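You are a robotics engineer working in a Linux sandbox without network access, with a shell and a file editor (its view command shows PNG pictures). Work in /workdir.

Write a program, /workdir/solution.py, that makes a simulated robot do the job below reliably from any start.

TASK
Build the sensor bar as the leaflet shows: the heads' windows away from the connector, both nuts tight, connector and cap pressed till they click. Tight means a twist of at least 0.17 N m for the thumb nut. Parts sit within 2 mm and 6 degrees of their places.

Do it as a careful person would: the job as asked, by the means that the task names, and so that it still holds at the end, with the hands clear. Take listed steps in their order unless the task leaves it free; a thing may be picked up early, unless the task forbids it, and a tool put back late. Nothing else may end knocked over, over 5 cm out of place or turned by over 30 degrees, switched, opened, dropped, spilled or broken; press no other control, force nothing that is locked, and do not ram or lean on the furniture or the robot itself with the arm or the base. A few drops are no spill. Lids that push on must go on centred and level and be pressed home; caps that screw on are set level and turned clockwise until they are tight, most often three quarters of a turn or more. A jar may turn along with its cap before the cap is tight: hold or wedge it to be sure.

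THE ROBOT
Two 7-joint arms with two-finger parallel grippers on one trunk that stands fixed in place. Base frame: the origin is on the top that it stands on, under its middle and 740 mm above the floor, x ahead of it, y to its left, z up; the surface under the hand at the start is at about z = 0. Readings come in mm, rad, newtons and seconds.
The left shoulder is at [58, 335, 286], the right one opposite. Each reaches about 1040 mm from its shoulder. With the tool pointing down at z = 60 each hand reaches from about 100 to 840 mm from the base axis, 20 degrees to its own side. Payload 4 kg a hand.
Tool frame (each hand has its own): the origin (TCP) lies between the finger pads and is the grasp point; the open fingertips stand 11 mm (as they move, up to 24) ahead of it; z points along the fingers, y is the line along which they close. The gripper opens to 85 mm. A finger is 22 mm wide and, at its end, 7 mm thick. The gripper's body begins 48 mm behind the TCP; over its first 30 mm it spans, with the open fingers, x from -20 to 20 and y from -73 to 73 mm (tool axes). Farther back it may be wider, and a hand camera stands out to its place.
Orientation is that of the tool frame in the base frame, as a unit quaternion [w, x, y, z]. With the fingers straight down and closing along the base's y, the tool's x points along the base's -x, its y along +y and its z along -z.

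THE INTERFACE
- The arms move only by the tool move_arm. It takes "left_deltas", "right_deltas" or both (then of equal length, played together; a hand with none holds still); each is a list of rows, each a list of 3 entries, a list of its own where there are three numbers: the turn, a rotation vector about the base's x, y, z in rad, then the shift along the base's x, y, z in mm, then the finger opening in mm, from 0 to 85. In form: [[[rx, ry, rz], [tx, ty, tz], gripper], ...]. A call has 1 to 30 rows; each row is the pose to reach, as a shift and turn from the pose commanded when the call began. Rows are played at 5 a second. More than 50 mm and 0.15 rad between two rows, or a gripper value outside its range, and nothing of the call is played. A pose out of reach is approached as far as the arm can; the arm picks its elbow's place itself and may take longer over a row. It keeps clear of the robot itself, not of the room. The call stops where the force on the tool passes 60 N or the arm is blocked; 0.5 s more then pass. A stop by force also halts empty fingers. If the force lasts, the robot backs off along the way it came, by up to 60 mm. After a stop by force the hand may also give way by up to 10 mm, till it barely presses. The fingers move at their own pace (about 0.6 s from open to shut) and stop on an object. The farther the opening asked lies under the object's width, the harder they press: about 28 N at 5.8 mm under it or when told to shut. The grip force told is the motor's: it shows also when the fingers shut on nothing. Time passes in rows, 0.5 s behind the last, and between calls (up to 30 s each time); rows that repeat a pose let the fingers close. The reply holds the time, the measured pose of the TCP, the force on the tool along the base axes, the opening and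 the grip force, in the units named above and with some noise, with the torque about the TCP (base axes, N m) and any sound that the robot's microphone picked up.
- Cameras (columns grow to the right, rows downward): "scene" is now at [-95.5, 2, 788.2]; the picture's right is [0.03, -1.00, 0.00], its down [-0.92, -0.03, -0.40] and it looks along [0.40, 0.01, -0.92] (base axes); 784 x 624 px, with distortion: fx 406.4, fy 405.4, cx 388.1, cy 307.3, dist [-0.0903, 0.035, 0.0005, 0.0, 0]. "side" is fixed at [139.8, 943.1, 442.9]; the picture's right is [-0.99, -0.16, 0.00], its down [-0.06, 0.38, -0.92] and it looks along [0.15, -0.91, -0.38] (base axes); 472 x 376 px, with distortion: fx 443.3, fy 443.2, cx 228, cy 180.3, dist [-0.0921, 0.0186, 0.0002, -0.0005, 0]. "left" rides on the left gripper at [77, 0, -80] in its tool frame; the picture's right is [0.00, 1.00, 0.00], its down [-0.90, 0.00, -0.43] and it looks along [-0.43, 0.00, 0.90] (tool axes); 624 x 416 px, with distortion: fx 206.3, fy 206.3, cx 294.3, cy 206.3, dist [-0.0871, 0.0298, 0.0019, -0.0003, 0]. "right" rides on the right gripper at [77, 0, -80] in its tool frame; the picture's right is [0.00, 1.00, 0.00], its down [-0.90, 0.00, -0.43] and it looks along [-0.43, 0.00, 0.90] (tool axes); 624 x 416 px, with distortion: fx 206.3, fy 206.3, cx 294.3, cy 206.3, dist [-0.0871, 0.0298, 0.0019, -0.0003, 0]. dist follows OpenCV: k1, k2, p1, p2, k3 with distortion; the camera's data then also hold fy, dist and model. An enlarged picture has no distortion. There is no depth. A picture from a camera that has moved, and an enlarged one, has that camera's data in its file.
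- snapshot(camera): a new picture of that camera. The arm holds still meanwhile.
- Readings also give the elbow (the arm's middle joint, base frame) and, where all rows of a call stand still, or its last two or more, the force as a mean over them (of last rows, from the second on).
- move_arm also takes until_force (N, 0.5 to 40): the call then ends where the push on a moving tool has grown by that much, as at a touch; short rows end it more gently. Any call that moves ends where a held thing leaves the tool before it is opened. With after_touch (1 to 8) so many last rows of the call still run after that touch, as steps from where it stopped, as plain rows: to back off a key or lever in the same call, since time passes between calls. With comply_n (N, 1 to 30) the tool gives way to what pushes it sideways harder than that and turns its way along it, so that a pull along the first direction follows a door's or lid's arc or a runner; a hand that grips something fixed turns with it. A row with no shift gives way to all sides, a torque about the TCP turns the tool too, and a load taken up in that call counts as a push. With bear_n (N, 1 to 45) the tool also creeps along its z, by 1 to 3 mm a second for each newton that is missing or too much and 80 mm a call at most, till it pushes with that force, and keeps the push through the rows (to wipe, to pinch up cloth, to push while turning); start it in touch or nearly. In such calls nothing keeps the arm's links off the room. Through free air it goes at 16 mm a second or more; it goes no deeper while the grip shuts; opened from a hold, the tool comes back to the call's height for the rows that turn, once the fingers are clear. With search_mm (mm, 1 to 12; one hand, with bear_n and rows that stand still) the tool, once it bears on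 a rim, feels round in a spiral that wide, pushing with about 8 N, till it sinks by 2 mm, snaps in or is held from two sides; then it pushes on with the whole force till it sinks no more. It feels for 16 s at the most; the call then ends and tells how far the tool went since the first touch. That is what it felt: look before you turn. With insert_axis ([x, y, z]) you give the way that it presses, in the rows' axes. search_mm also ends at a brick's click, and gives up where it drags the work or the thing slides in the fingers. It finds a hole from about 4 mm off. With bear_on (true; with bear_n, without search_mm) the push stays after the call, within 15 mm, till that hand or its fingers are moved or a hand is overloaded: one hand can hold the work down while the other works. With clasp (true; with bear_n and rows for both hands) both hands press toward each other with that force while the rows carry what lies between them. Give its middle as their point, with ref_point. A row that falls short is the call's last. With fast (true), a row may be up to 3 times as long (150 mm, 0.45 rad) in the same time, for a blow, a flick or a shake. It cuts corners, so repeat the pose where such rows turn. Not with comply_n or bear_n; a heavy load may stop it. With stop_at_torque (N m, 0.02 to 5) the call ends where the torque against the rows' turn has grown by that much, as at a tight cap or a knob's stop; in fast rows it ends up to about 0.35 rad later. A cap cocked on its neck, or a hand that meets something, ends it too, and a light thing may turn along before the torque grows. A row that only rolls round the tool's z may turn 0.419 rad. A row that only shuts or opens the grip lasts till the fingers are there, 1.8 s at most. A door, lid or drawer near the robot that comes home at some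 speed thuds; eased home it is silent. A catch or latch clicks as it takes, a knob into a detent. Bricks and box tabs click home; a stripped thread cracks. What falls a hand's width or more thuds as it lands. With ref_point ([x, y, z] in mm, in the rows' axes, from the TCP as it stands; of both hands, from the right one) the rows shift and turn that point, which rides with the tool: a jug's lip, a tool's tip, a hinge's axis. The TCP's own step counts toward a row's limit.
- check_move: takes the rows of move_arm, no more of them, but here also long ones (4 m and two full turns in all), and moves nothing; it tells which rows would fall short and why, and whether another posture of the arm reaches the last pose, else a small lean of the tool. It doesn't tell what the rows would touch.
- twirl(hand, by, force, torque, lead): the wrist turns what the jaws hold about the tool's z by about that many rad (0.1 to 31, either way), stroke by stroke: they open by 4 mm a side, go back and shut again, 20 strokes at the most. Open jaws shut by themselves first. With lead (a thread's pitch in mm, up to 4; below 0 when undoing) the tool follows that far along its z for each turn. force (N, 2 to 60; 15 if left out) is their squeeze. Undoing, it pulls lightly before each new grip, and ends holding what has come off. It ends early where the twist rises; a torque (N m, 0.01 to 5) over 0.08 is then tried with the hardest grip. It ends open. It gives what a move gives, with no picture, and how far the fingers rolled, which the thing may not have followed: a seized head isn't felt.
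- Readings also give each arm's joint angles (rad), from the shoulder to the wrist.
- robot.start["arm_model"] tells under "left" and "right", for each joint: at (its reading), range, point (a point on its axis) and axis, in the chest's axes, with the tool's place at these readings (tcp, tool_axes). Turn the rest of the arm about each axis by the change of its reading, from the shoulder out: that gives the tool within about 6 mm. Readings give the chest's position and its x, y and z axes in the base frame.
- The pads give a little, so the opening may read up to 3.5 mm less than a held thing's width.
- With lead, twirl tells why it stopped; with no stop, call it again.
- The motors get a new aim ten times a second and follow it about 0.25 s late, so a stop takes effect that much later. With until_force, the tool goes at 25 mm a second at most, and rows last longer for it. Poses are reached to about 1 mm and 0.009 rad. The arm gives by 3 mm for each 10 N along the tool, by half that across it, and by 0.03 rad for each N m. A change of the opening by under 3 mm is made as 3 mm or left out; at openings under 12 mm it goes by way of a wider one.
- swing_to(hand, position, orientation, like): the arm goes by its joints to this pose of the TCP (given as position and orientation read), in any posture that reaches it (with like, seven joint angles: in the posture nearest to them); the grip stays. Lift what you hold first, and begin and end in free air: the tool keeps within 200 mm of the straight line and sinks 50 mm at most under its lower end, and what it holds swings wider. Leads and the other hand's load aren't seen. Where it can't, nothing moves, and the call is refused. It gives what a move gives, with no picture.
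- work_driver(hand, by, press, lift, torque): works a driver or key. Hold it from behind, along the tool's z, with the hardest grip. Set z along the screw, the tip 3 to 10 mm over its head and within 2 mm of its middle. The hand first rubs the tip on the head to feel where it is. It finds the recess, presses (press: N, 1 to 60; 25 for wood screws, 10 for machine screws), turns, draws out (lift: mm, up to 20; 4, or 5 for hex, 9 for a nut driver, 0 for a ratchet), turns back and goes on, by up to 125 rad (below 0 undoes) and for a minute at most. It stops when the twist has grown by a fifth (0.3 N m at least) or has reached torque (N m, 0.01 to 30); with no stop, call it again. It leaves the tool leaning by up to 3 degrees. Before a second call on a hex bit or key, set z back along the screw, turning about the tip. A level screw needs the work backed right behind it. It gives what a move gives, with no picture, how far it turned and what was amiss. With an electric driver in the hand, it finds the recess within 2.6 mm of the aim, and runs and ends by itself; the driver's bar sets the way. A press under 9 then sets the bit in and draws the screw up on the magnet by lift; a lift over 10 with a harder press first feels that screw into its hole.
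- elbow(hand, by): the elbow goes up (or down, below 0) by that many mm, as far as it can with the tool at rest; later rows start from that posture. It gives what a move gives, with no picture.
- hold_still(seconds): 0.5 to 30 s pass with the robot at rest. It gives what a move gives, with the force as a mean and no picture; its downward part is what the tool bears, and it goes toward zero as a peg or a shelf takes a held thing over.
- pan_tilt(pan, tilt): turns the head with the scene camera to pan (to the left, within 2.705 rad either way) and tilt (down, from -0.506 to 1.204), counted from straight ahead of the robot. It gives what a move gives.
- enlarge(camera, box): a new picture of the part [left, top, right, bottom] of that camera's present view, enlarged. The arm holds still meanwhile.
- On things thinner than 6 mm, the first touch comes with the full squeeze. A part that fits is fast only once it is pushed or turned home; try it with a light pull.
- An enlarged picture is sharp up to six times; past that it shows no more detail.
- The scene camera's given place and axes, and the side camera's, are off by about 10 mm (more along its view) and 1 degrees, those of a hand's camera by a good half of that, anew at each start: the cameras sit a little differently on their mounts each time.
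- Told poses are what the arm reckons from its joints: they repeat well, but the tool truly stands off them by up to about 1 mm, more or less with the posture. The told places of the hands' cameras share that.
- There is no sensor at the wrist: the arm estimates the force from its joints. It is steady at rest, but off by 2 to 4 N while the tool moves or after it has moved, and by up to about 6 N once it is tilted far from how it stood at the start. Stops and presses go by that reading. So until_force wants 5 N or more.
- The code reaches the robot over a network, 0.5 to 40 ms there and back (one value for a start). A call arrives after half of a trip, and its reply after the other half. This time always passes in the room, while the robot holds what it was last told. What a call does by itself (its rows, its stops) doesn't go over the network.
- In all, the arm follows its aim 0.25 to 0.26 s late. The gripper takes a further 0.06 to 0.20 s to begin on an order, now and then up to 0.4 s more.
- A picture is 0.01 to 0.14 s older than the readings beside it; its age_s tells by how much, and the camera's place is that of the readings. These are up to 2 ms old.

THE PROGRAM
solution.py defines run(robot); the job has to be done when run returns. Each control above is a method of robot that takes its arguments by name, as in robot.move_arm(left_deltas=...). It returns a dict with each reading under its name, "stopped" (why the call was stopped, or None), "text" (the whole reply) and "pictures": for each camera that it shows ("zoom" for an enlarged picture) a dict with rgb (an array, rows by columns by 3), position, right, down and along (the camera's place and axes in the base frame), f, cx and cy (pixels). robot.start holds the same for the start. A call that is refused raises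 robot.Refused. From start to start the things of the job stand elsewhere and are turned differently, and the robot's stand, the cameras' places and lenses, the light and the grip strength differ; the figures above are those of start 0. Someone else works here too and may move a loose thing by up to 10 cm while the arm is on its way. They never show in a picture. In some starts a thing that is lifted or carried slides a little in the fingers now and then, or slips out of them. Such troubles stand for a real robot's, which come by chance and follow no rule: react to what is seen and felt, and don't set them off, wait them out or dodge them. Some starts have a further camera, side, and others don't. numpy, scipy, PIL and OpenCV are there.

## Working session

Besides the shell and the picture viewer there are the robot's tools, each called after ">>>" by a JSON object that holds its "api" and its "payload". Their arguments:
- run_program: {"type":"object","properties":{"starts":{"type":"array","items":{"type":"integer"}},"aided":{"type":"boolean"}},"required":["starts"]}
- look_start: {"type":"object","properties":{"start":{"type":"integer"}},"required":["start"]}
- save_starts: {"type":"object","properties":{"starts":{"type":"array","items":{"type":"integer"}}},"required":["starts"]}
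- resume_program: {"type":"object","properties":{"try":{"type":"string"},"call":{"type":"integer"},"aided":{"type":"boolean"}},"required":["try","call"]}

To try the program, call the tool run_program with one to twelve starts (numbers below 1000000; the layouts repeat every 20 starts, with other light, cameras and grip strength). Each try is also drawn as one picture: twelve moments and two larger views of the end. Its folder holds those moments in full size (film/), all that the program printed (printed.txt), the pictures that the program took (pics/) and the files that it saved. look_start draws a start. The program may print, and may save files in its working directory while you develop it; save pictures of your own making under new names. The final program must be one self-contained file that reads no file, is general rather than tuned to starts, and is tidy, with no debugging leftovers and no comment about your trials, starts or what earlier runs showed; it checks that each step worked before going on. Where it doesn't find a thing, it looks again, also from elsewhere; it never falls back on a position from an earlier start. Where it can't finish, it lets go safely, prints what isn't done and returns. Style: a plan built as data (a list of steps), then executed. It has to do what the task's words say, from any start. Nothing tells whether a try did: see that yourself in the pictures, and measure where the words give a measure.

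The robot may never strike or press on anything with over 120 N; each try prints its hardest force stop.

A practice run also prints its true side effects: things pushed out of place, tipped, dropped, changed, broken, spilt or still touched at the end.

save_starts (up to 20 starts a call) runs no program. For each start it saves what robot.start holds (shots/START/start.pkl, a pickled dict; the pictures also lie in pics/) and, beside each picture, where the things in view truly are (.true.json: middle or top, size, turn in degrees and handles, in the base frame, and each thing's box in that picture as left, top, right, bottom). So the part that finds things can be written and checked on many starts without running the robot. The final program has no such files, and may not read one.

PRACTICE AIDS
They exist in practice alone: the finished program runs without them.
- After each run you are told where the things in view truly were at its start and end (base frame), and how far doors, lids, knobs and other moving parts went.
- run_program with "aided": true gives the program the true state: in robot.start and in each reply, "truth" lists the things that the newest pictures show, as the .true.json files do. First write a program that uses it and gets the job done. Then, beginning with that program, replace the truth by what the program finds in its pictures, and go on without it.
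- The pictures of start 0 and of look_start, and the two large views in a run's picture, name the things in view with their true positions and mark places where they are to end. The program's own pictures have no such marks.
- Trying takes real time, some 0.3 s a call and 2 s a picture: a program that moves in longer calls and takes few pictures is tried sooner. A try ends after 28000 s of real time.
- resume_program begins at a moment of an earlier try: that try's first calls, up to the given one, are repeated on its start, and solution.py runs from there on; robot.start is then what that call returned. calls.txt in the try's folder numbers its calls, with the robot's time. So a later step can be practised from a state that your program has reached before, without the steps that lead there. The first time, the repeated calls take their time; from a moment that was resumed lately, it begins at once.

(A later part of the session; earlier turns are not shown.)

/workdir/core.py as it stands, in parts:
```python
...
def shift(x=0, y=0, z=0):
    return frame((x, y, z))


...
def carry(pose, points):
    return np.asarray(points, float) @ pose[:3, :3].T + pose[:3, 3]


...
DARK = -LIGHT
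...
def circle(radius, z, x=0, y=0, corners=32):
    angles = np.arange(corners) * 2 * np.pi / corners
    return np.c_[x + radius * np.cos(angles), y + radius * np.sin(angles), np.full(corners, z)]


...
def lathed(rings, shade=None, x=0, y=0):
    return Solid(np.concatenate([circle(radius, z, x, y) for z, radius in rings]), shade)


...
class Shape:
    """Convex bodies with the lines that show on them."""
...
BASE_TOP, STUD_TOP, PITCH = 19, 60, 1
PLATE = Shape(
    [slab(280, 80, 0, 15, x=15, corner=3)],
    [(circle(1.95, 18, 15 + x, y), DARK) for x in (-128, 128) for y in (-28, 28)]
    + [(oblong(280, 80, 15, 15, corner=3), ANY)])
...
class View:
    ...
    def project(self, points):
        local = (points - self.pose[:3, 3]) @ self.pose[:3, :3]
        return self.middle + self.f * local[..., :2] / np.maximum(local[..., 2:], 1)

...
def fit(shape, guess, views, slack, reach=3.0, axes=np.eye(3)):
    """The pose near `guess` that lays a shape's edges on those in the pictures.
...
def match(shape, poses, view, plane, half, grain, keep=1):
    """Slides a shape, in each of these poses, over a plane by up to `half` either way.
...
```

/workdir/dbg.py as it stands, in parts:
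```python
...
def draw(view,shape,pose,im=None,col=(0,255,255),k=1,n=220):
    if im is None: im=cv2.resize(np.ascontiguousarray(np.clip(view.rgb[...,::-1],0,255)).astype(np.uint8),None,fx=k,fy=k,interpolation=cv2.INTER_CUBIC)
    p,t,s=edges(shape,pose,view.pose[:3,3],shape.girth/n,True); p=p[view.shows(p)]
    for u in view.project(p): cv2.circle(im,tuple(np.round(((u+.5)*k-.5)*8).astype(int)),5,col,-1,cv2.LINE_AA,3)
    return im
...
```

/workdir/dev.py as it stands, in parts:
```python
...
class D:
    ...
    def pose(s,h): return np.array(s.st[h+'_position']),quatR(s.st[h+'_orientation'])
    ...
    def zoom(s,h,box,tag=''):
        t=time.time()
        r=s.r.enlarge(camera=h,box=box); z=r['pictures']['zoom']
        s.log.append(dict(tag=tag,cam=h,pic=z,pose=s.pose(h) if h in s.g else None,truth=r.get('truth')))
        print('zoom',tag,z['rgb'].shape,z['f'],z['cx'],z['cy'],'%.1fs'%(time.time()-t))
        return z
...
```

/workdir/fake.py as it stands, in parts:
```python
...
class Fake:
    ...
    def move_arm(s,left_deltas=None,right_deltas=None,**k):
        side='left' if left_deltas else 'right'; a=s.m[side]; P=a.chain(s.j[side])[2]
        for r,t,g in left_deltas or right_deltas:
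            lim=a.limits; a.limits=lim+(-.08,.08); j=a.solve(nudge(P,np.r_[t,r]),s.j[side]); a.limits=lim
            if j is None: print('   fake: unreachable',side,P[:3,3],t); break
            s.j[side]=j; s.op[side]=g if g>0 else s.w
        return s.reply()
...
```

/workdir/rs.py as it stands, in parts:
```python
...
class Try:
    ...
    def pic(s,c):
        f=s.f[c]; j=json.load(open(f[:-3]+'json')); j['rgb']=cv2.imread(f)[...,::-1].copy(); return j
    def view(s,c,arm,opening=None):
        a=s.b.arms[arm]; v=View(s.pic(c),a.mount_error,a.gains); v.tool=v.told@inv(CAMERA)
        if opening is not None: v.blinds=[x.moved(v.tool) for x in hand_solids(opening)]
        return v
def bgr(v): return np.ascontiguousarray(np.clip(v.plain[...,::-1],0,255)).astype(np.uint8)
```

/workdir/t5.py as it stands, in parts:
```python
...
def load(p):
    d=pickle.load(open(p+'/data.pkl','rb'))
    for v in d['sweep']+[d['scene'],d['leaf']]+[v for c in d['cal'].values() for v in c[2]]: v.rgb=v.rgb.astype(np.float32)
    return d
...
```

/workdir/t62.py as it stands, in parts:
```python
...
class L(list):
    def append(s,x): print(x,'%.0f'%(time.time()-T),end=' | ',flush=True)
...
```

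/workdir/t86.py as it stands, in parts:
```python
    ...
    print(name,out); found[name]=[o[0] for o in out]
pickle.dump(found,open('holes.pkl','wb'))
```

```bash
cd /workdir; export OMP_NUM_THREADS=1 OPENBLAS_NUM_THREADS=1; cat > t87.py <<'E'
from rs import *
found=pickle.load(open('holes.pkl','rb')); tiles=[]
for name,cs in found.items():
    T=Try(name); b=T.b
    for c in cs:
        p=T.pic(c); a=0
        # which arm: by picture's lens
        best=None
        j=json.load(open(T.f[c][:-3]+'json')); a=0 if 'left' in json.dumps(j) else 1 if 'right"' in json.dumps({k:v for k,v in j.items() if k!='right'}) else -1
        v=T.view(c,max(a,0)); loc=carry(inv(b.bar),v.pose[:3,3])
        tip=carry(b.bar,(np.sign(loc[0])*82,0,60)); u=v.project(tip).astype(int)
        im=cv2.copyMakeBorder(bgr(v),60,60,60,60,0)[u[1]+20:u[1]+100,u[0]+20:u[0]+100]
        im=cv2.resize((255*(im/255)**0.7).astype(np.uint8),(200,200),interpolation=cv2.INTER_CUBIC); cv2.putText(im,name[1:3]+' '+name[-3:]+' %d'%c,(3,15),0,0.5,(0,0,255),1); tiles.append(im)
print(j.keys())
while len(tiles)%9: tiles.append(tiles[0]*0)
cv2.imwrite('v/s.png',np.vstack([np.hstack(tiles[i:i+9]) for i in range(0,len(tiles),9)]))
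E
time python t87.py
```

```text
dict_keys(['position', 'right', 'down', 'along', 'f', 'cx', 'cy', 'age_s'])
real	0m3.632s
user	0m3.418s
sys	0m0.193s
```

View /workdir/v/s.png

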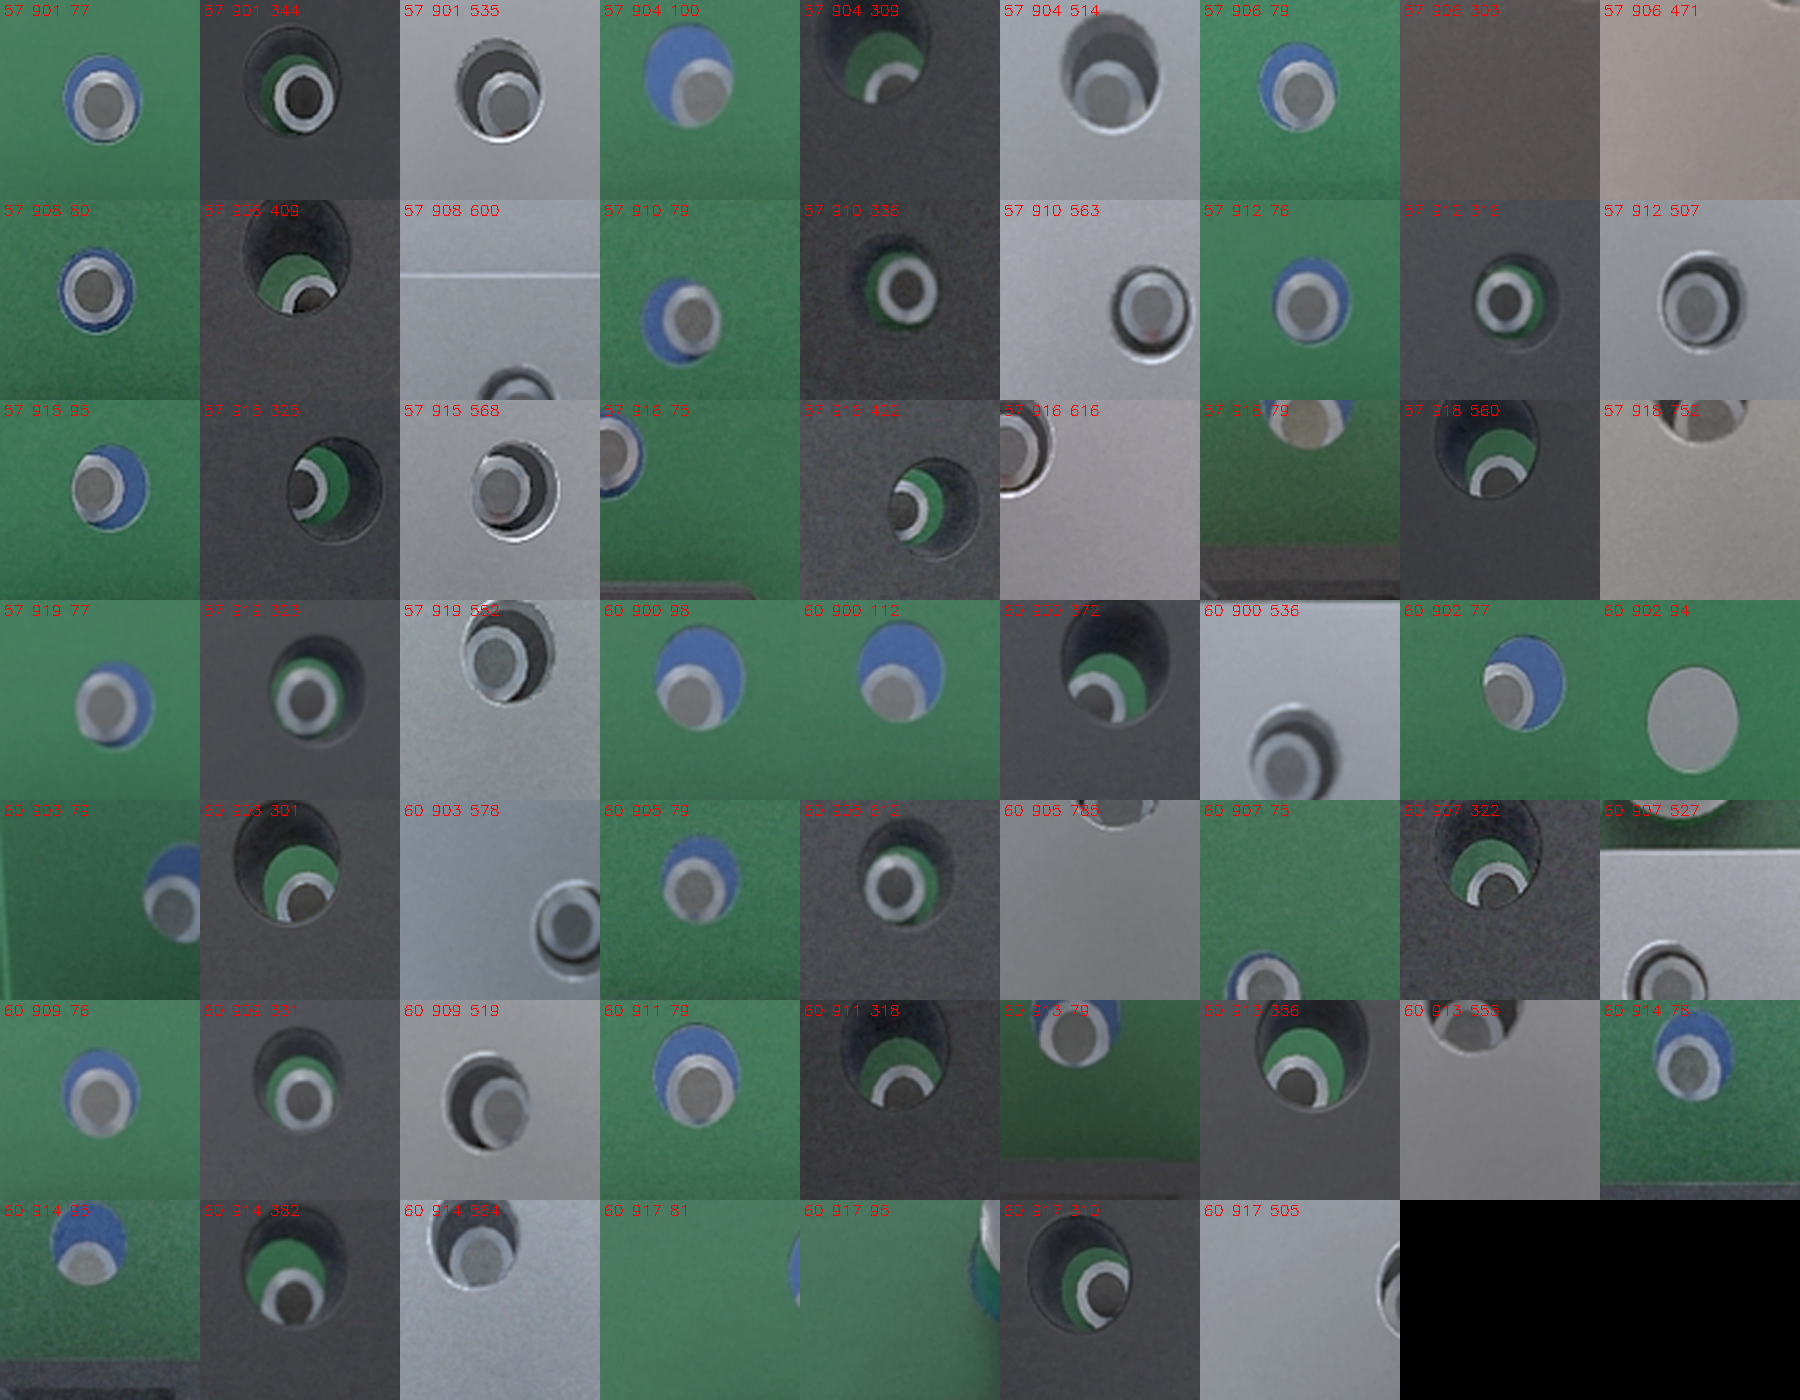

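```bash
cd /workdir; cat > solution.py <<'E'
import numpy as np
def show(r):
    print(r["left_position"], r["left_orientation"], r["left_force"], r["left_moment"], r["stopped"])
def run(robot):
    r = robot.move_arm(left_deltas=[[[0,0,0],[0,0,0],0]]*2, bear_n=10)
    show(r)
    r = robot.enlarge(camera="left", box=[150, 50, 450, 330])
    a = -0.105
    r = robot.move_arm(left_deltas=[[[a*k/4,0,0],[0,2.6*k/4,0],0] for k in (1,2,3,4,4)])
    show(r)
    r = robot.enlarge(camera="left", box=[150, 50, 450, 330])
    z = r["left_position"][2]-44.5
    r = robot.move_arm(left_deltas=[[[0,0,0],[0,0,-z*k/12],0] for k in list(range(1,13))+[12]], until_force=8)
    show(r)
    r = robot.enlarge(camera="left", box=[150, 50, 450, 330])
E
```

```text
(no output)
```

>>> {"api": "resume_program", "payload": {"try": "060_start902", "call": 81}}

```text
start 902: the program crashed; ended at 222 s after 4 calls; force stops 0; side effects: sb board is still touched; picture: runs/062_start902/film.png
truly, at the start (base frame, mm): circuit board middle [348.0, 443.0, 17.0], turned -86.0 degrees; light baffle middle [465.0, 495.0, 12.0], turned 63.0 degrees; cover plate middle [267.0, 443.0, 16.0], turned -86.0 degrees; sensor head middle [210.0, -122.0, 24.0], turned -88.0 degrees; red lens middle [468.0, -248.0, 8.0], turned -103.0 degrees; sensor head middle [212.0, -172.0, 24.0], turned -88.0 degrees; green lens middle [386.0, 78.0, 8.0], turned 66.0 degrees; sensor head middle [214.0, -222.0, 24.0], turned -88.0 degrees; yellow lens middle [193.0, -33.0, 8.0], turned 11.0 degrees; sensor head middle [216.0, -272.0, 24.0], turned -88.0 degrees; purple lens middle [448.0, -137.0, 8.0], turned -39.0 degrees; thumb nut middle [399.0, -381.0, 7.0], turned 6.0 degrees; thumb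 nut middle [230.0, 80.0, 7.0], turned -129.0 degrees; round connector middle [152.0, 109.0, 10.0], turned 20.0 degrees; connector cap middle [187.0, -352.0, 7.0], turned -73.0 degrees; leaflet middle [623.0, 97.0, 133.0], turned -90.0 degrees
truly, at the end (base frame, mm): circuit board middle [315.0, 100.0, 44.0], turned -90.0 degrees; light baffle middle [465.0, 495.0, 12.0], turned 63.0 degrees; cover plate middle [267.0, 443.0, 16.0], turned -86.0 degrees; sensor head middle [210.0, -122.0, 24.0], turned -88.0 degrees; red lens middle [468.0, -248.0, 8.0], turned -103.0 degrees; sensor head middle [212.0, -172.0, 24.0], turned -88.0 degrees; green lens middle [386.0, 78.0, 8.0], turned 66.0 degrees; sensor head middle [214.0, -222.0, 24.0], turned -88.0 degrees; yellow lens middle [193.0, -33.0, 8.0], turned 11.0 degrees; sensor head middle [216.0, -272.0, 24.0], turned -88.0 degrees; purple lens middle [448.0, -137.0, 8.0], turned -39.0 degrees; thumb nut middle [399.0, -381.0, 7.0], turned 6.0 degrees; thumb nut middle [230.0, 80.0, 7.0], turned -129.0 degrees; round connector middle [152.0, 109.0, 10.0], turned 20.0 degrees; connector cap middle [187.0, -352.0, 7.0], turned -73.0 degrees; bar base middle [315.0, 100.0, 34.0], turned -90.0 degrees
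[314.7, 115.0, 67.3] [0.007, 0.708, 0.706, 0.001] [-2.3, -3.1, 10.6] [0.76, -0.08, 0.19] None
[314.4, 117.6, 67.3] [0.043, 0.708, 0.704, -0.032] [-3.2, -3.7, 8.8] [0.81, -0.28, 0.14] None
Traceback (most recent call last):
  File "solution.py", line 12, in run
    z = r["left_position"][2]-44.5
        ~^^^^^^^^^^^^^^^^^
KeyError: 'left_position'
```

```bash
cd /workdir; cp core.py solution.py; export OMP_NUM_THREADS=1 OPENBLAS_NUM_THREADS=1; cat > t88.py <<'E'
from rs import *
found=pickle.load(open('holes.pkl','rb')); tiles=[]; data=[]
TIP=Shape([lathed([(STUD_TOP-1,3),(STUD_TOP,1.8)])],[(circle(1.8,STUD_TOP),DARK)])
for name,cs in found.items():
    T=Try(name); b=T.b
    for c in cs:
        best=None
        for a in (0,1):
            v=T.view(c+1,a,30); f=fit(PLATE,b.arms[a].bar,[v],(.5,.5,.5,.002,.002,.002),1.5)
            if best is None or f.score>best[0]: best=(f.score,a)
        a=best[1]; v=T.view(c,a); bar=b.arms[a].bar
        loc=carry(inv(bar),v.pose[:3,3]); stud=bar@shift(np.sign(loc[0])*82)
        data.append((name,c,a))
        m=match(TIP,[stud],v,stud@shift(z=STUD_TOP),(3,3),0.2,2)
        f=fit(TIP,m[0][1],[v],(1,1,0,0,0,0),0.6)
        d=carry(inv(stud),f.pose[:3,3])
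        print(name,c,a,'%.2f'%best[0],[round(s,2) for s,_ in m],'%.2f'%f.score,np.round(d,2))
        u=v.project(carry(stud,(0,0,60))).astype(int)
        im=draw(v,TIP,f.pose,k=3,n=25); im=cv2.copyMakeBorder(im,100,100,100,100,0)[3*u[1]:3*u[1]+200,3*u[0]:3*u[0]+200].copy()
        cv2.putText(im,name[1:3]+' '+name[-3:]+' %d %.2f %.2f'%(c,m[0][0],f.score),(3,15),0,0.5,(0,0,255),1); tiles.append(im)
pickle.dump(data,open('holes2.pkl','wb'))
while len(tiles)%9: tiles.append(tiles[0]*0)
cv2.imwrite('v/s.png',np.vstack([np.hstack(tiles[i:i+9]) for i in range(0,len(tiles),9)]))
E
time python t88.py
```

```text
057_start901 77 0 0.79 [0.71] 0.88 [-0.28 -0.14  0.  ]
057_start901 344 0 0.76 [0.72] 0.99 [-0.26  0.34  0.  ]
057_start901 535 0 0.87 [0.55] 0.66 [-0.38  0.44  0.  ]
057_start904 100 0 0.76 [0.51] 0.66 [-0.39 -0.36  0.  ]
057_start904 309 0 0.42 [0.43] 0.48 [0.67 0.28 0.  ]
057_start904 514 0 0.73 [0.66] 0.53 [ 0.33 -0.01  0.  ]
057_start906 79 0 0.91 [0.69] 0.78 [-0.02 -0.28  0.  ]
057_start906 303 1 0.87 [0.33] 0.52 [-0.03 -0.54  0.  ]
057_start906 471 1 0.84 [0.71] 0.89 [ 0.63 -0.05  0.  ]
057_start908 80 0 0.78 [0.71] 0.89 [-0.09  0.13  0.  ]
057_start908 409 0 0.52 [0.46] 0.54 [ 0.21 -0.37  0.  ]
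057_start908 600 1 0.77 [0.61] 0.69 [-0.45  0.11  0.  ]
057_start910 79 0 0.80 [0.7] 0.89 [-0.02 -0.28  0.  ]
057_start910 336 0 0.56 [0.72] 0.98 [-0.25  0.04  0.  ]
057_start910 563 1 0.95 [0.57] 0.76 [-0.83  0.33  0.  ]
057_start912 76 0 0.95 [0.71] 0.85 [0.04 0.12 0.  ]
057_start912 316 0 0.94 [0.72] 0.98 [-0.19 -0.16  0.  ]
057_start912 507 0 0.79 [0.64] 0.69 [-0.48 -0.03  0.  ]
057_start915 95 0 0.78 [0.68] 0.86 [-0.58 -0.65  0.  ]
057_start915 325 0 0.59 [0.63] 0.83 [-0.57 -0.02  0.  ]
057_start915 568 0 0.77 [0.49] 0.67 [-0.6  -0.17  0.  ]
057_start916 75 1 0.78 [0.68] 0.72 [ 0.38 -0.03  0.  ]
057_start916 422 0 0.62 [0.65] 0.85 [-0.43  0.15  0.  ]
057_start916 616 1 0.77 [0.58] 0.70 [-0.01  0.04  0.  ]
057_start918 79 1 0.76 [0.5] 0.72 [ 1.02 -0.39  0.  ]
057_start918 560 0 0.47 [0.52] 0.62 [-0.4  -0.17  0.  ]
057_start918 752 0 0.75 [0.24] 0.15 [0.63 1.25 0.  ]
057_start919 77 0 0.76 [0.68] 0.84 [-0.66 -0.33  0.  ]
057_start919 323 0 0.76 [0.72] 0.98 [-1.12 -0.19  0.  ]
057_start919 552 1 0.73 [0.69] 0.75 [ 0.62 -0.26  0.  ]
060_start900 98 0 0.76 [0.54] 0.73 [-0.4  -0.48  0.  ]
060_start900 112 0 0.75 [0.39] 0.60 [-0.52 -0.13  0.  ]
060_start900 372 0 0.52 [0.45] 0.60 [ 0.17 -0.15  0.  ]
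060_start900 536 1 0.70 [0.7] 0.67 [0.03 0.07 0.  ]
060_start902 77 0 0.88 [0.38] 0.64 [ 0.33 -0.06  0.  ]
060_start902 94 0 0.60 [0.29] 0.20 [-1.5   3.18  0.  ]
060_start903 79 1 0.80 [0.6] 0.78 [ 0.55 -0.13  0.  ]
060_start903 301 0 0.57 [0.52] 0.70 [-0.8  -0.53  0.  ]
060_start903 578 1 0.72 [0.7] 0.78 [ 0.45 -0.25  0.  ]
060_start905 79 0 0.76 [0.65] 0.86 [-0.41 -0.59  0.  ]
060_start905 612 0 0.72 [0.72] 0.98 [-0.71 -0.6   0.  ]
060_start905 785 1 0.73 [0.7] 0.85 [ 0.2  -0.54  0.  ]
060_start907 75 1 0.95 [0.7] 0.83 [-0.28  0.25  0.  ]
060_start907 322 0 0.50 [0.57] 0.69 [ 0.86 -0.36  0.  ]
060_start907 527 1 0.96 [0.69] 0.69 [ 0.07 -0.13  0.  ]
060_start909 76 0 0.93 [0.69] 0.86 [ 0.05 -0.41  0.  ]
060_start909 331 0 0.66 [0.72] 0.98 [ 0.17 -0.13  0.  ]
060_start909 519 0 0.85 [0.61] 0.64 [-0.38 -0.47  0.  ]
060_start911 79 0 0.94 [0.62] 0.80 [-0.55 -0.23  0.  ]
060_start911 318 0 0.84 [0.48] 0.58 [ 0.46 -0.1   0.  ]
060_start913 79 1 0.70 [0.7] 0.94 [ 0.65 -0.2   0.  ]
060_start913 356 0 0.54 [0.67] 0.78 [-0.12 -0.32  0.  ]
060_start913 555 1 0.67 [0.62] 0.68 [0.49 0.18 0.  ]
060_start914 78 1 0.93 [0.71] 0.94 [ 0.33 -0.27  0.  ]
060_start914 95 1 0.89 [0.37] 0.30 [-2.67 -1.84  0.  ]
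060_start914 382 1 0.50 [0.69] 0.56 [2.5 1.  0. ]
060_start914 564 1 0.95 [0.65] 0.59 [0.44 0.13 0.  ]
060_start917 81 1 0.85 [0.25] 0.15 [ 2.13 -2.15  0.  ]
060_start917 95 1 0.82 [0.4] 0.30 [-0.46  1.63  0.  ]
060_start917 310 0 0.50 [0.58] 0.79 [-0.13 -0.09  0.  ]
060_start917 505 1 0.73 [0.6] 0.77 [ 0.62 -0.37  0.  ]
real	0m10.444s
user	0m10.194s
sys	0m0.414s
```

View /workdir/v/s.png

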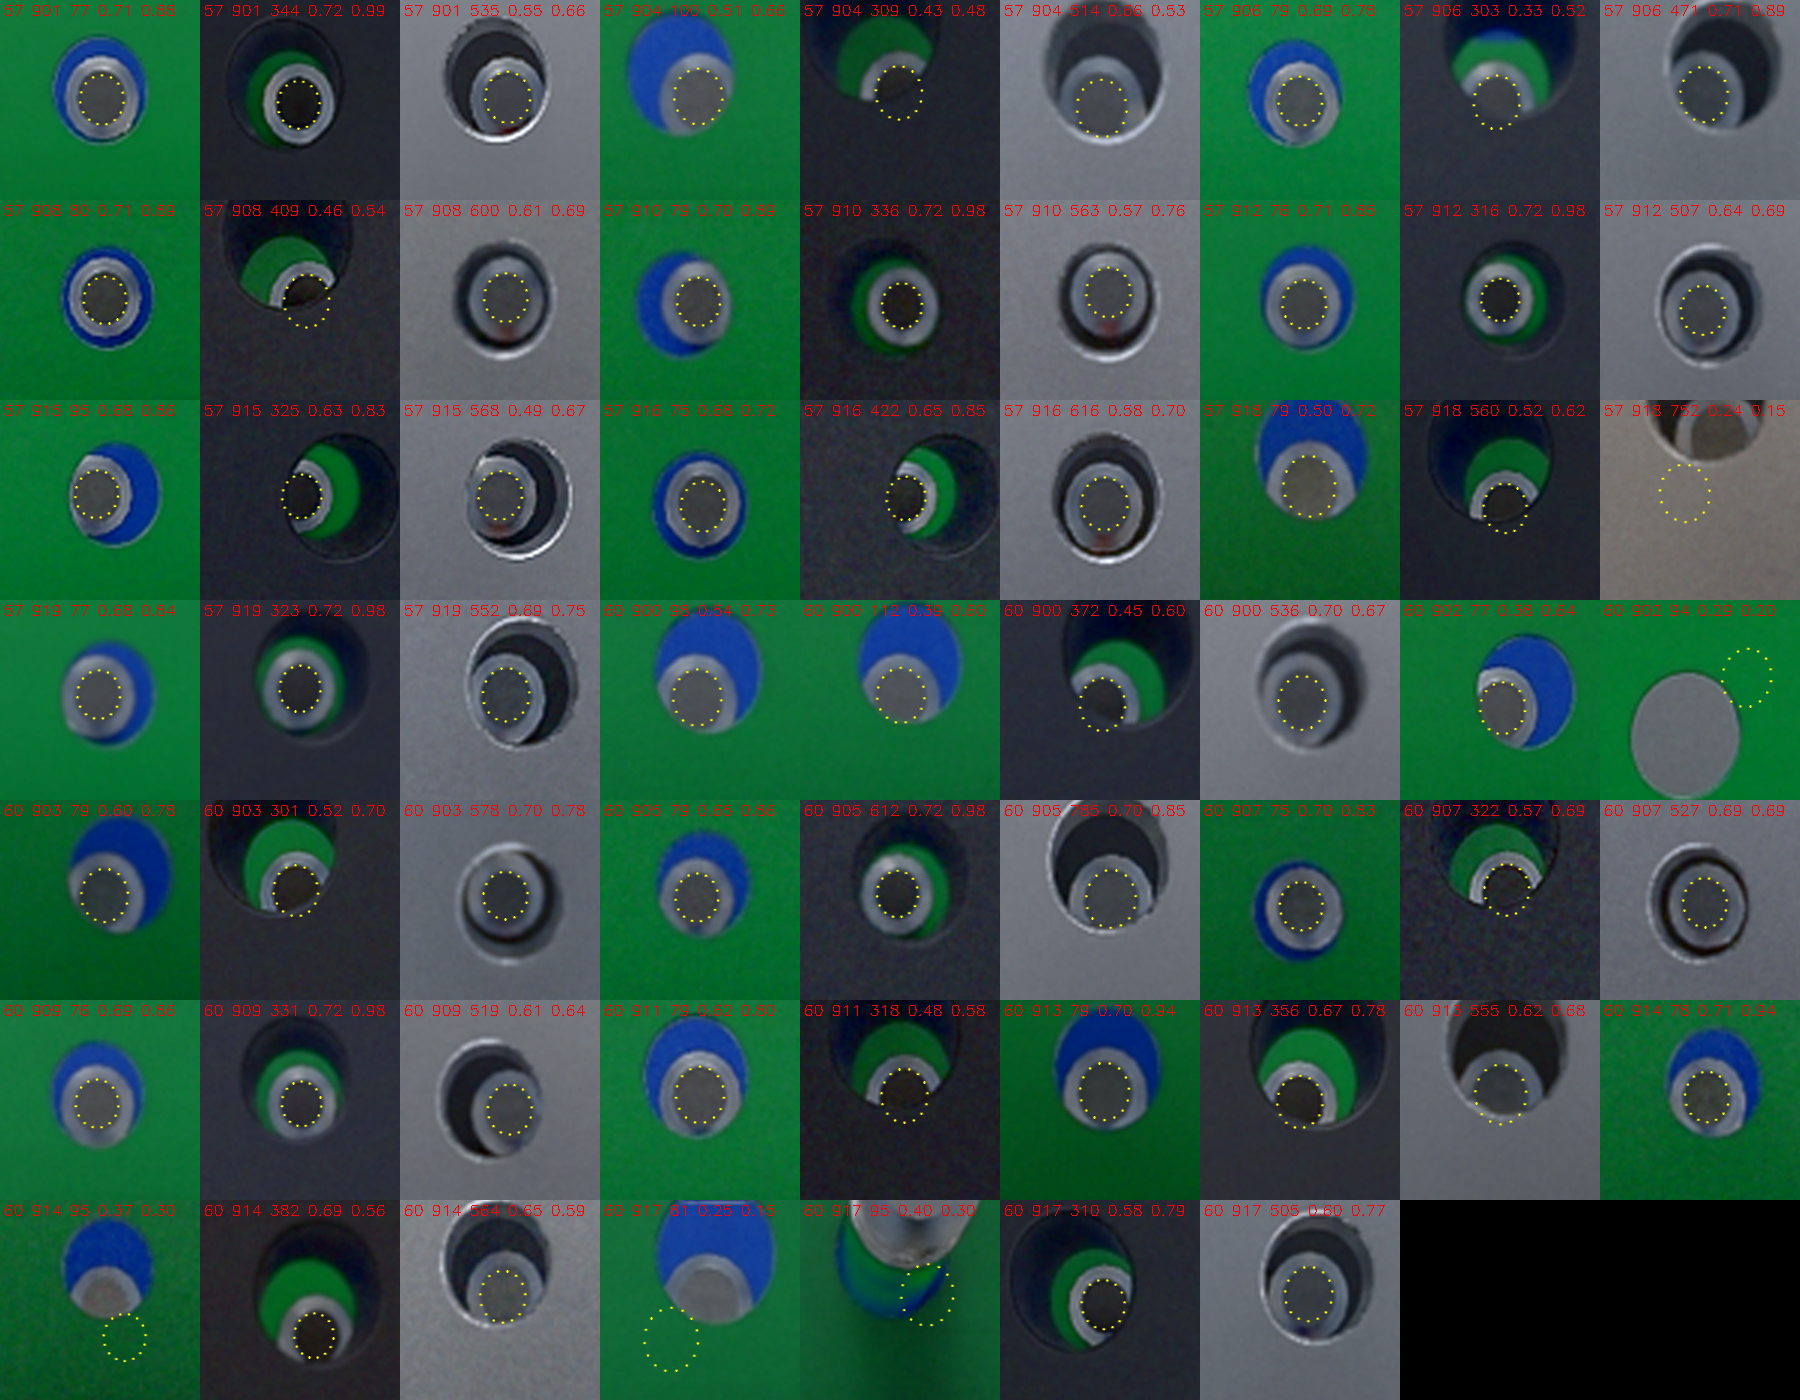

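```bash
cd /workdir; diff v/solution_057.py v/solution_060.py; for s in 900 914 917; do echo $s; awk '$1>=72 && $1<=120' runs/060_start$s/calls.txt | awk '{printf "%s:%s:%s ", $1,$2,substr($4,1,2)}'; echo; done; for d in runs/049_* runs/057_* runs/060_*; do echo -n "$d "; awk 'NR>1 && $4=="move_arm" && $2-t>5.5 && $1<135 && $1>70 {printf "%s(%.0f) ", $1, $2-t} {t=$2}' $d/calls.txt; echo; done
```

```text
505c505
< LYING = (3, 3, 0.25, 0.003, 0.003, 0.1)     # how unsure the pose of a thing on a level is
---
> LYING = (3, 3, 0.15, 0.003, 0.003, 0.1)     # how unsure the pose of a thing on a level is
538c538
<     return Kind(lens_shape(shade), ROUND, hold=(9.1, 13), tipping=-3.3, sure=0.8, hue=hue)
---
>     return Kind(lens_shape(shade), ROUND, hold=(9.4, 13), tipping=-3.3, sure=0.8, hue=hue)
1115a1116
>         self.dead_ends = []         # places from which a thing couldn't be taken onward
1605a1607,1610
>         if arm.opening > grasp.width + 2:       # the fingertips have caught on a shoulder
>             arm.grip(grasp.opening)
>             arm.go(arm.aim @ shift(z=-1.5))
>             arm.grip(0)
1649a1655,1656
>         for place in self.dead_ends:
>             awkward |= norm(grid - place, axis=1) < 45
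1787a1795,1796
>             if not onward:
>                 self.dead_ends.append(thing.middle)
900
72:212.0:en 73:215.8:mo 74:217.8:mo 75:218.9:mo 76:220.5:mo 77:221.6:mo 78:224.0:sw 79:224.0:en 80:224.1:en 81:226.4:mo 82:230.2:sw 83:230.3:en 84:233.8:mo 85:233.9:en 86:235.5:mo 87:237.4:mo 88:238.8:mo 89:239.9:mo 90:241.1:mo 91:242.5:sw 92:243.9:sw 93:245.2:sw 94:246.5:sw 95:246.5:en 96:246.6:en 97:250.2:mo 98:250.2:en 99:250.3:en 100:251.3:mo 101:252.5:mo 102:254.9:mo 103:260.7:mo 104:261.6:mo 105:263.1:mo 106:264.3:mo 107:265.3:mo 108:266.5:sw 109:266.5:en 110:266.5:en 111:269.7:mo 112:269.7:en 113:269.8:en 114:270.9:mo 115:272.0:mo 116:275.2:mo 117:279.9:mo 118:280.8:mo 119:281.9:mo 120:283.5:mo 
914
72:207.2:sw 73:208.3:sw 74:209.5:sw 75:209.5:en 76:209.6:en 77:212.8:mo 78:212.8:en 79:212.8:en 80:213.9:mo 81:215.2:mo 82:218.0:mo 83:222.9:mo 84:223.8:mo 85:225.3:mo 86:226.5:mo 87:227.4:mo 88:228.5:sw 89:228.5:en 90:228.5:en 91:231.8:mo 92:231.8:en 93:231.8:en 94:232.9:mo 95:232.9:en 96:232.9:en 97:234.0:mo 98:235.1:mo 99:237.4:mo 100:242.1:mo 101:243.0:mo 102:244.3:mo 103:245.8:mo 104:247.1:mo 105:247.2:en 106:247.2:en 107:250.9:sw 108:250.9:en 109:251.3:en 110:256.1:mo 111:259.3:sw 112:262.4:sw 113:264.6:sw 114:268.0:sw 115:270.1:sw 116:272.2:sw 117:274.1:sw 118:274.1:en 119:277.6:mo 120:277.6:en 
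917
72:215.4:mo 73:216.6:mo 74:217.6:mo 75:219.1:sw 76:220.7:sw 77:222.4:sw 78:222.4:en 79:222.5:en 80:225.9:mo 81:225.9:en 82:226.0:en 83:227.1:mo 84:228.2:mo 85:231.1:mo 86:248.2:mo 87:249.2:mo 88:250.7:mo 89:251.8:mo 90:252.8:mo 91:253.8:sw 92:253.8:en 93:253.8:en 94:256.9:mo 95:256.9:en 96:256.9:en 97:258.0:mo 98:259.4:mo 99:264.7:mo 100:265.8:mo 101:267.3:mo 102:268.4:mo 103:268.4:en 104:268.5:en 105:271.8:sw 106:271.8:en 107:272.2:en 108:276.9:mo 109:280.0:sw 110:283.2:sw 111:285.5:sw 112:289.3:sw 113:291.8:sw 114:294.1:sw 115:296.3:sw 116:296.3:en 117:299.8:mo 118:299.9:en 119:301.3:mo 120:303.2:mo 
runs/049_start701 85(19) 
runs/049_start707 99(6) 119(17) 
runs/049_start804 105(6) 
runs/049_start808 97(7) 
runs/049_start810 84(19) 98(6) 124(17) 
runs/049_start813 
runs/049_start814 91(6) 
runs/049_start815 
runs/057_start901 82(19) 
runs/057_start904 105(7) 
runs/057_start906 
runs/057_start908 
runs/057_start910 
runs/057_start912 
runs/057_start915 100(19) 
runs/057_start916 
runs/057_start918 92(6) 
runs/057_start919 82(19) 
runs/060_start900 103(6) 
runs/060_start902 82(17) 98(6) 
runs/060_start903 119(16) 
runs/060_start905 84(18) 
runs/060_start907 
runs/060_start909 
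runs/060_start911 
runs/060_start913 
runs/060_start914 
runs/060_start917 86(17) 
```

```bash
cd /workdir; cat > solution.py <<'E'
import numpy as np
def show(r):
    print(r["left_position"], r["left_orientation"], r["left_force"], r["left_moment"], r["stopped"])
def run(robot):
    r = robot.move_arm(left_deltas=[[[0,0,0],[0,0,0],0]]*2, bear_n=10)
    show(r)
    robot.enlarge(camera="left", box=[150, 50, 450, 330])
    a = -0.105
    r = robot.move_arm(left_deltas=[[[a*k/4,0,0],[0,2.6*k/4,0],0] for k in (1,2,3,4,4)])
    show(r)
    robot.enlarge(camera="left", box=[150, 50, 450, 330])
    r = robot.move_arm(left_deltas=[[[0,0,0],[0,0,-2*k],0] for k in (1,2,3,4,4)], until_force=8)
    show(r)
    robot.enlarge(camera="left", box=[150, 50, 450, 330])
    r = robot.move_arm(left_deltas=[[[0,0,0],[0,0,0],36]]*4)
    show(r)
    robot.enlarge(camera="left", box=[150, 50, 450, 330])
E
```

```text
(no output)
```

>>> {"api": "resume_program", "payload": {"try": "060_start902", "call": 81}}

```text
start 902: the program ran to its end; ended at 225 s after 8 calls; force stops 0; side effects: none; picture: runs/063_start902/film.png
truly, at the start (base frame, mm): circuit board middle [348.0, 443.0, 17.0], turned -86.0 degrees; light baffle middle [465.0, 495.0, 12.0], turned 63.0 degrees; cover plate middle [267.0, 443.0, 16.0], turned -86.0 degrees; sensor head middle [210.0, -122.0, 24.0], turned -88.0 degrees; red lens middle [468.0, -248.0, 8.0], turned -103.0 degrees; sensor head middle [212.0, -172.0, 24.0], turned -88.0 degrees; green lens middle [386.0, 78.0, 8.0], turned 66.0 degrees; sensor head middle [214.0, -222.0, 24.0], turned -88.0 degrees; yellow lens middle [193.0, -33.0, 8.0], turned 11.0 degrees; sensor head middle [216.0, -272.0, 24.0], turned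 -88.0 degrees; purple lens middle [448.0, -137.0, 8.0], turned -39.0 degrees; thumb nut middle [399.0, -381.0, 7.0], turned 6.0 degrees; thumb nut middle [230.0, 80.0, 7.0], turned -129.0 degrees; round connector middle [152.0, 109.0, 10.0], turned 20.0 degrees; connector cap middle [187.0, -352.0, 7.0], turned -73.0 degrees; leaflet middle [623.0, 97.0, 133.0], turned -90.0 degrees
truly, at the end (base frame, mm): circuit board middle [315.0, 100.0, 43.0], turned -90.0 degrees; light baffle middle [465.0, 495.0, 12.0], turned 63.0 degrees; cover plate middle [267.0, 443.0, 16.0], turned -86.0 degrees; sensor head middle [210.0, -122.0, 24.0], turned -88.0 degrees; red lens middle [468.0, -248.0, 8.0], turned -103.0 degrees; sensor head middle [212.0, -172.0, 24.0], turned -88.0 degrees; green lens middle [386.0, 78.0, 8.0], turned 66.0 degrees; sensor head middle [214.0, -222.0, 24.0], turned -88.0 degrees; yellow lens middle [193.0, -33.0, 8.0], turned 11.0 degrees; sensor head middle [216.0, -272.0, 24.0], turned -88.0 degrees; purple lens middle [448.0, -137.0, 8.0], turned -39.0 degrees; thumb nut middle [399.0, -381.0, 7.0], turned 6.0 degrees; thumb nut middle [230.0, 80.0, 7.0], turned -129.0 degrees; round connector middle [152.0, 109.0, 10.0], turned 20.0 degrees; connector cap middle [187.0, -352.0, 7.0], turned -73.0 degrees; bar base middle [315.0, 100.0, 34.0], turned -90.0 degrees
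[314.7, 115.0, 67.3] [0.007, 0.708, 0.706, 0.001] [-2.3, -3.1, 10.6] [0.76, -0.08, 0.19] None
[314.4, 117.6, 67.3] [0.043, 0.708, 0.704, -0.032] [-3.2, -3.7, 8.8] [0.81, -0.28, 0.14] None
[314.3, 117.6, 67.2] [0.042, 0.708, 0.705, -0.032] [-1.5, -3.4, 0.1] [0.7, -0.27, -0.01] stopped in row 3 (left hand): the force on the tool changed by as much as was asked; the commanded pose now lies on the row's line, as far along as the tool got
[314.2, 118.4, 67.0] [0.046, 0.707, 0.705, -0.036] [0.2, -1.3, -0.8] [0.33, -0.23, 0.15] None
```

```bash
cd /workdir; cp core.py solution.py; python - <<'E'
import cv2,glob,numpy as np
fs=sorted(glob.glob('/workdir/runs/063_start902/pics/*zoom.png'))[-4:]
ims=[cv2.imread(f) for f in fs]; print(fs)
cv2.imwrite('/workdir/v/s.png',np.vstack([np.hstack(ims[:2]),np.hstack(ims[2:])]))
E
```

```text
['/workdir/runs/063_start902/pics/106_zoom.png', '/workdir/runs/063_start902/pics/108_zoom.png', '/workdir/runs/063_start902/pics/110_zoom.png', '/workdir/runs/063_start902/pics/112_zoom.png']
```

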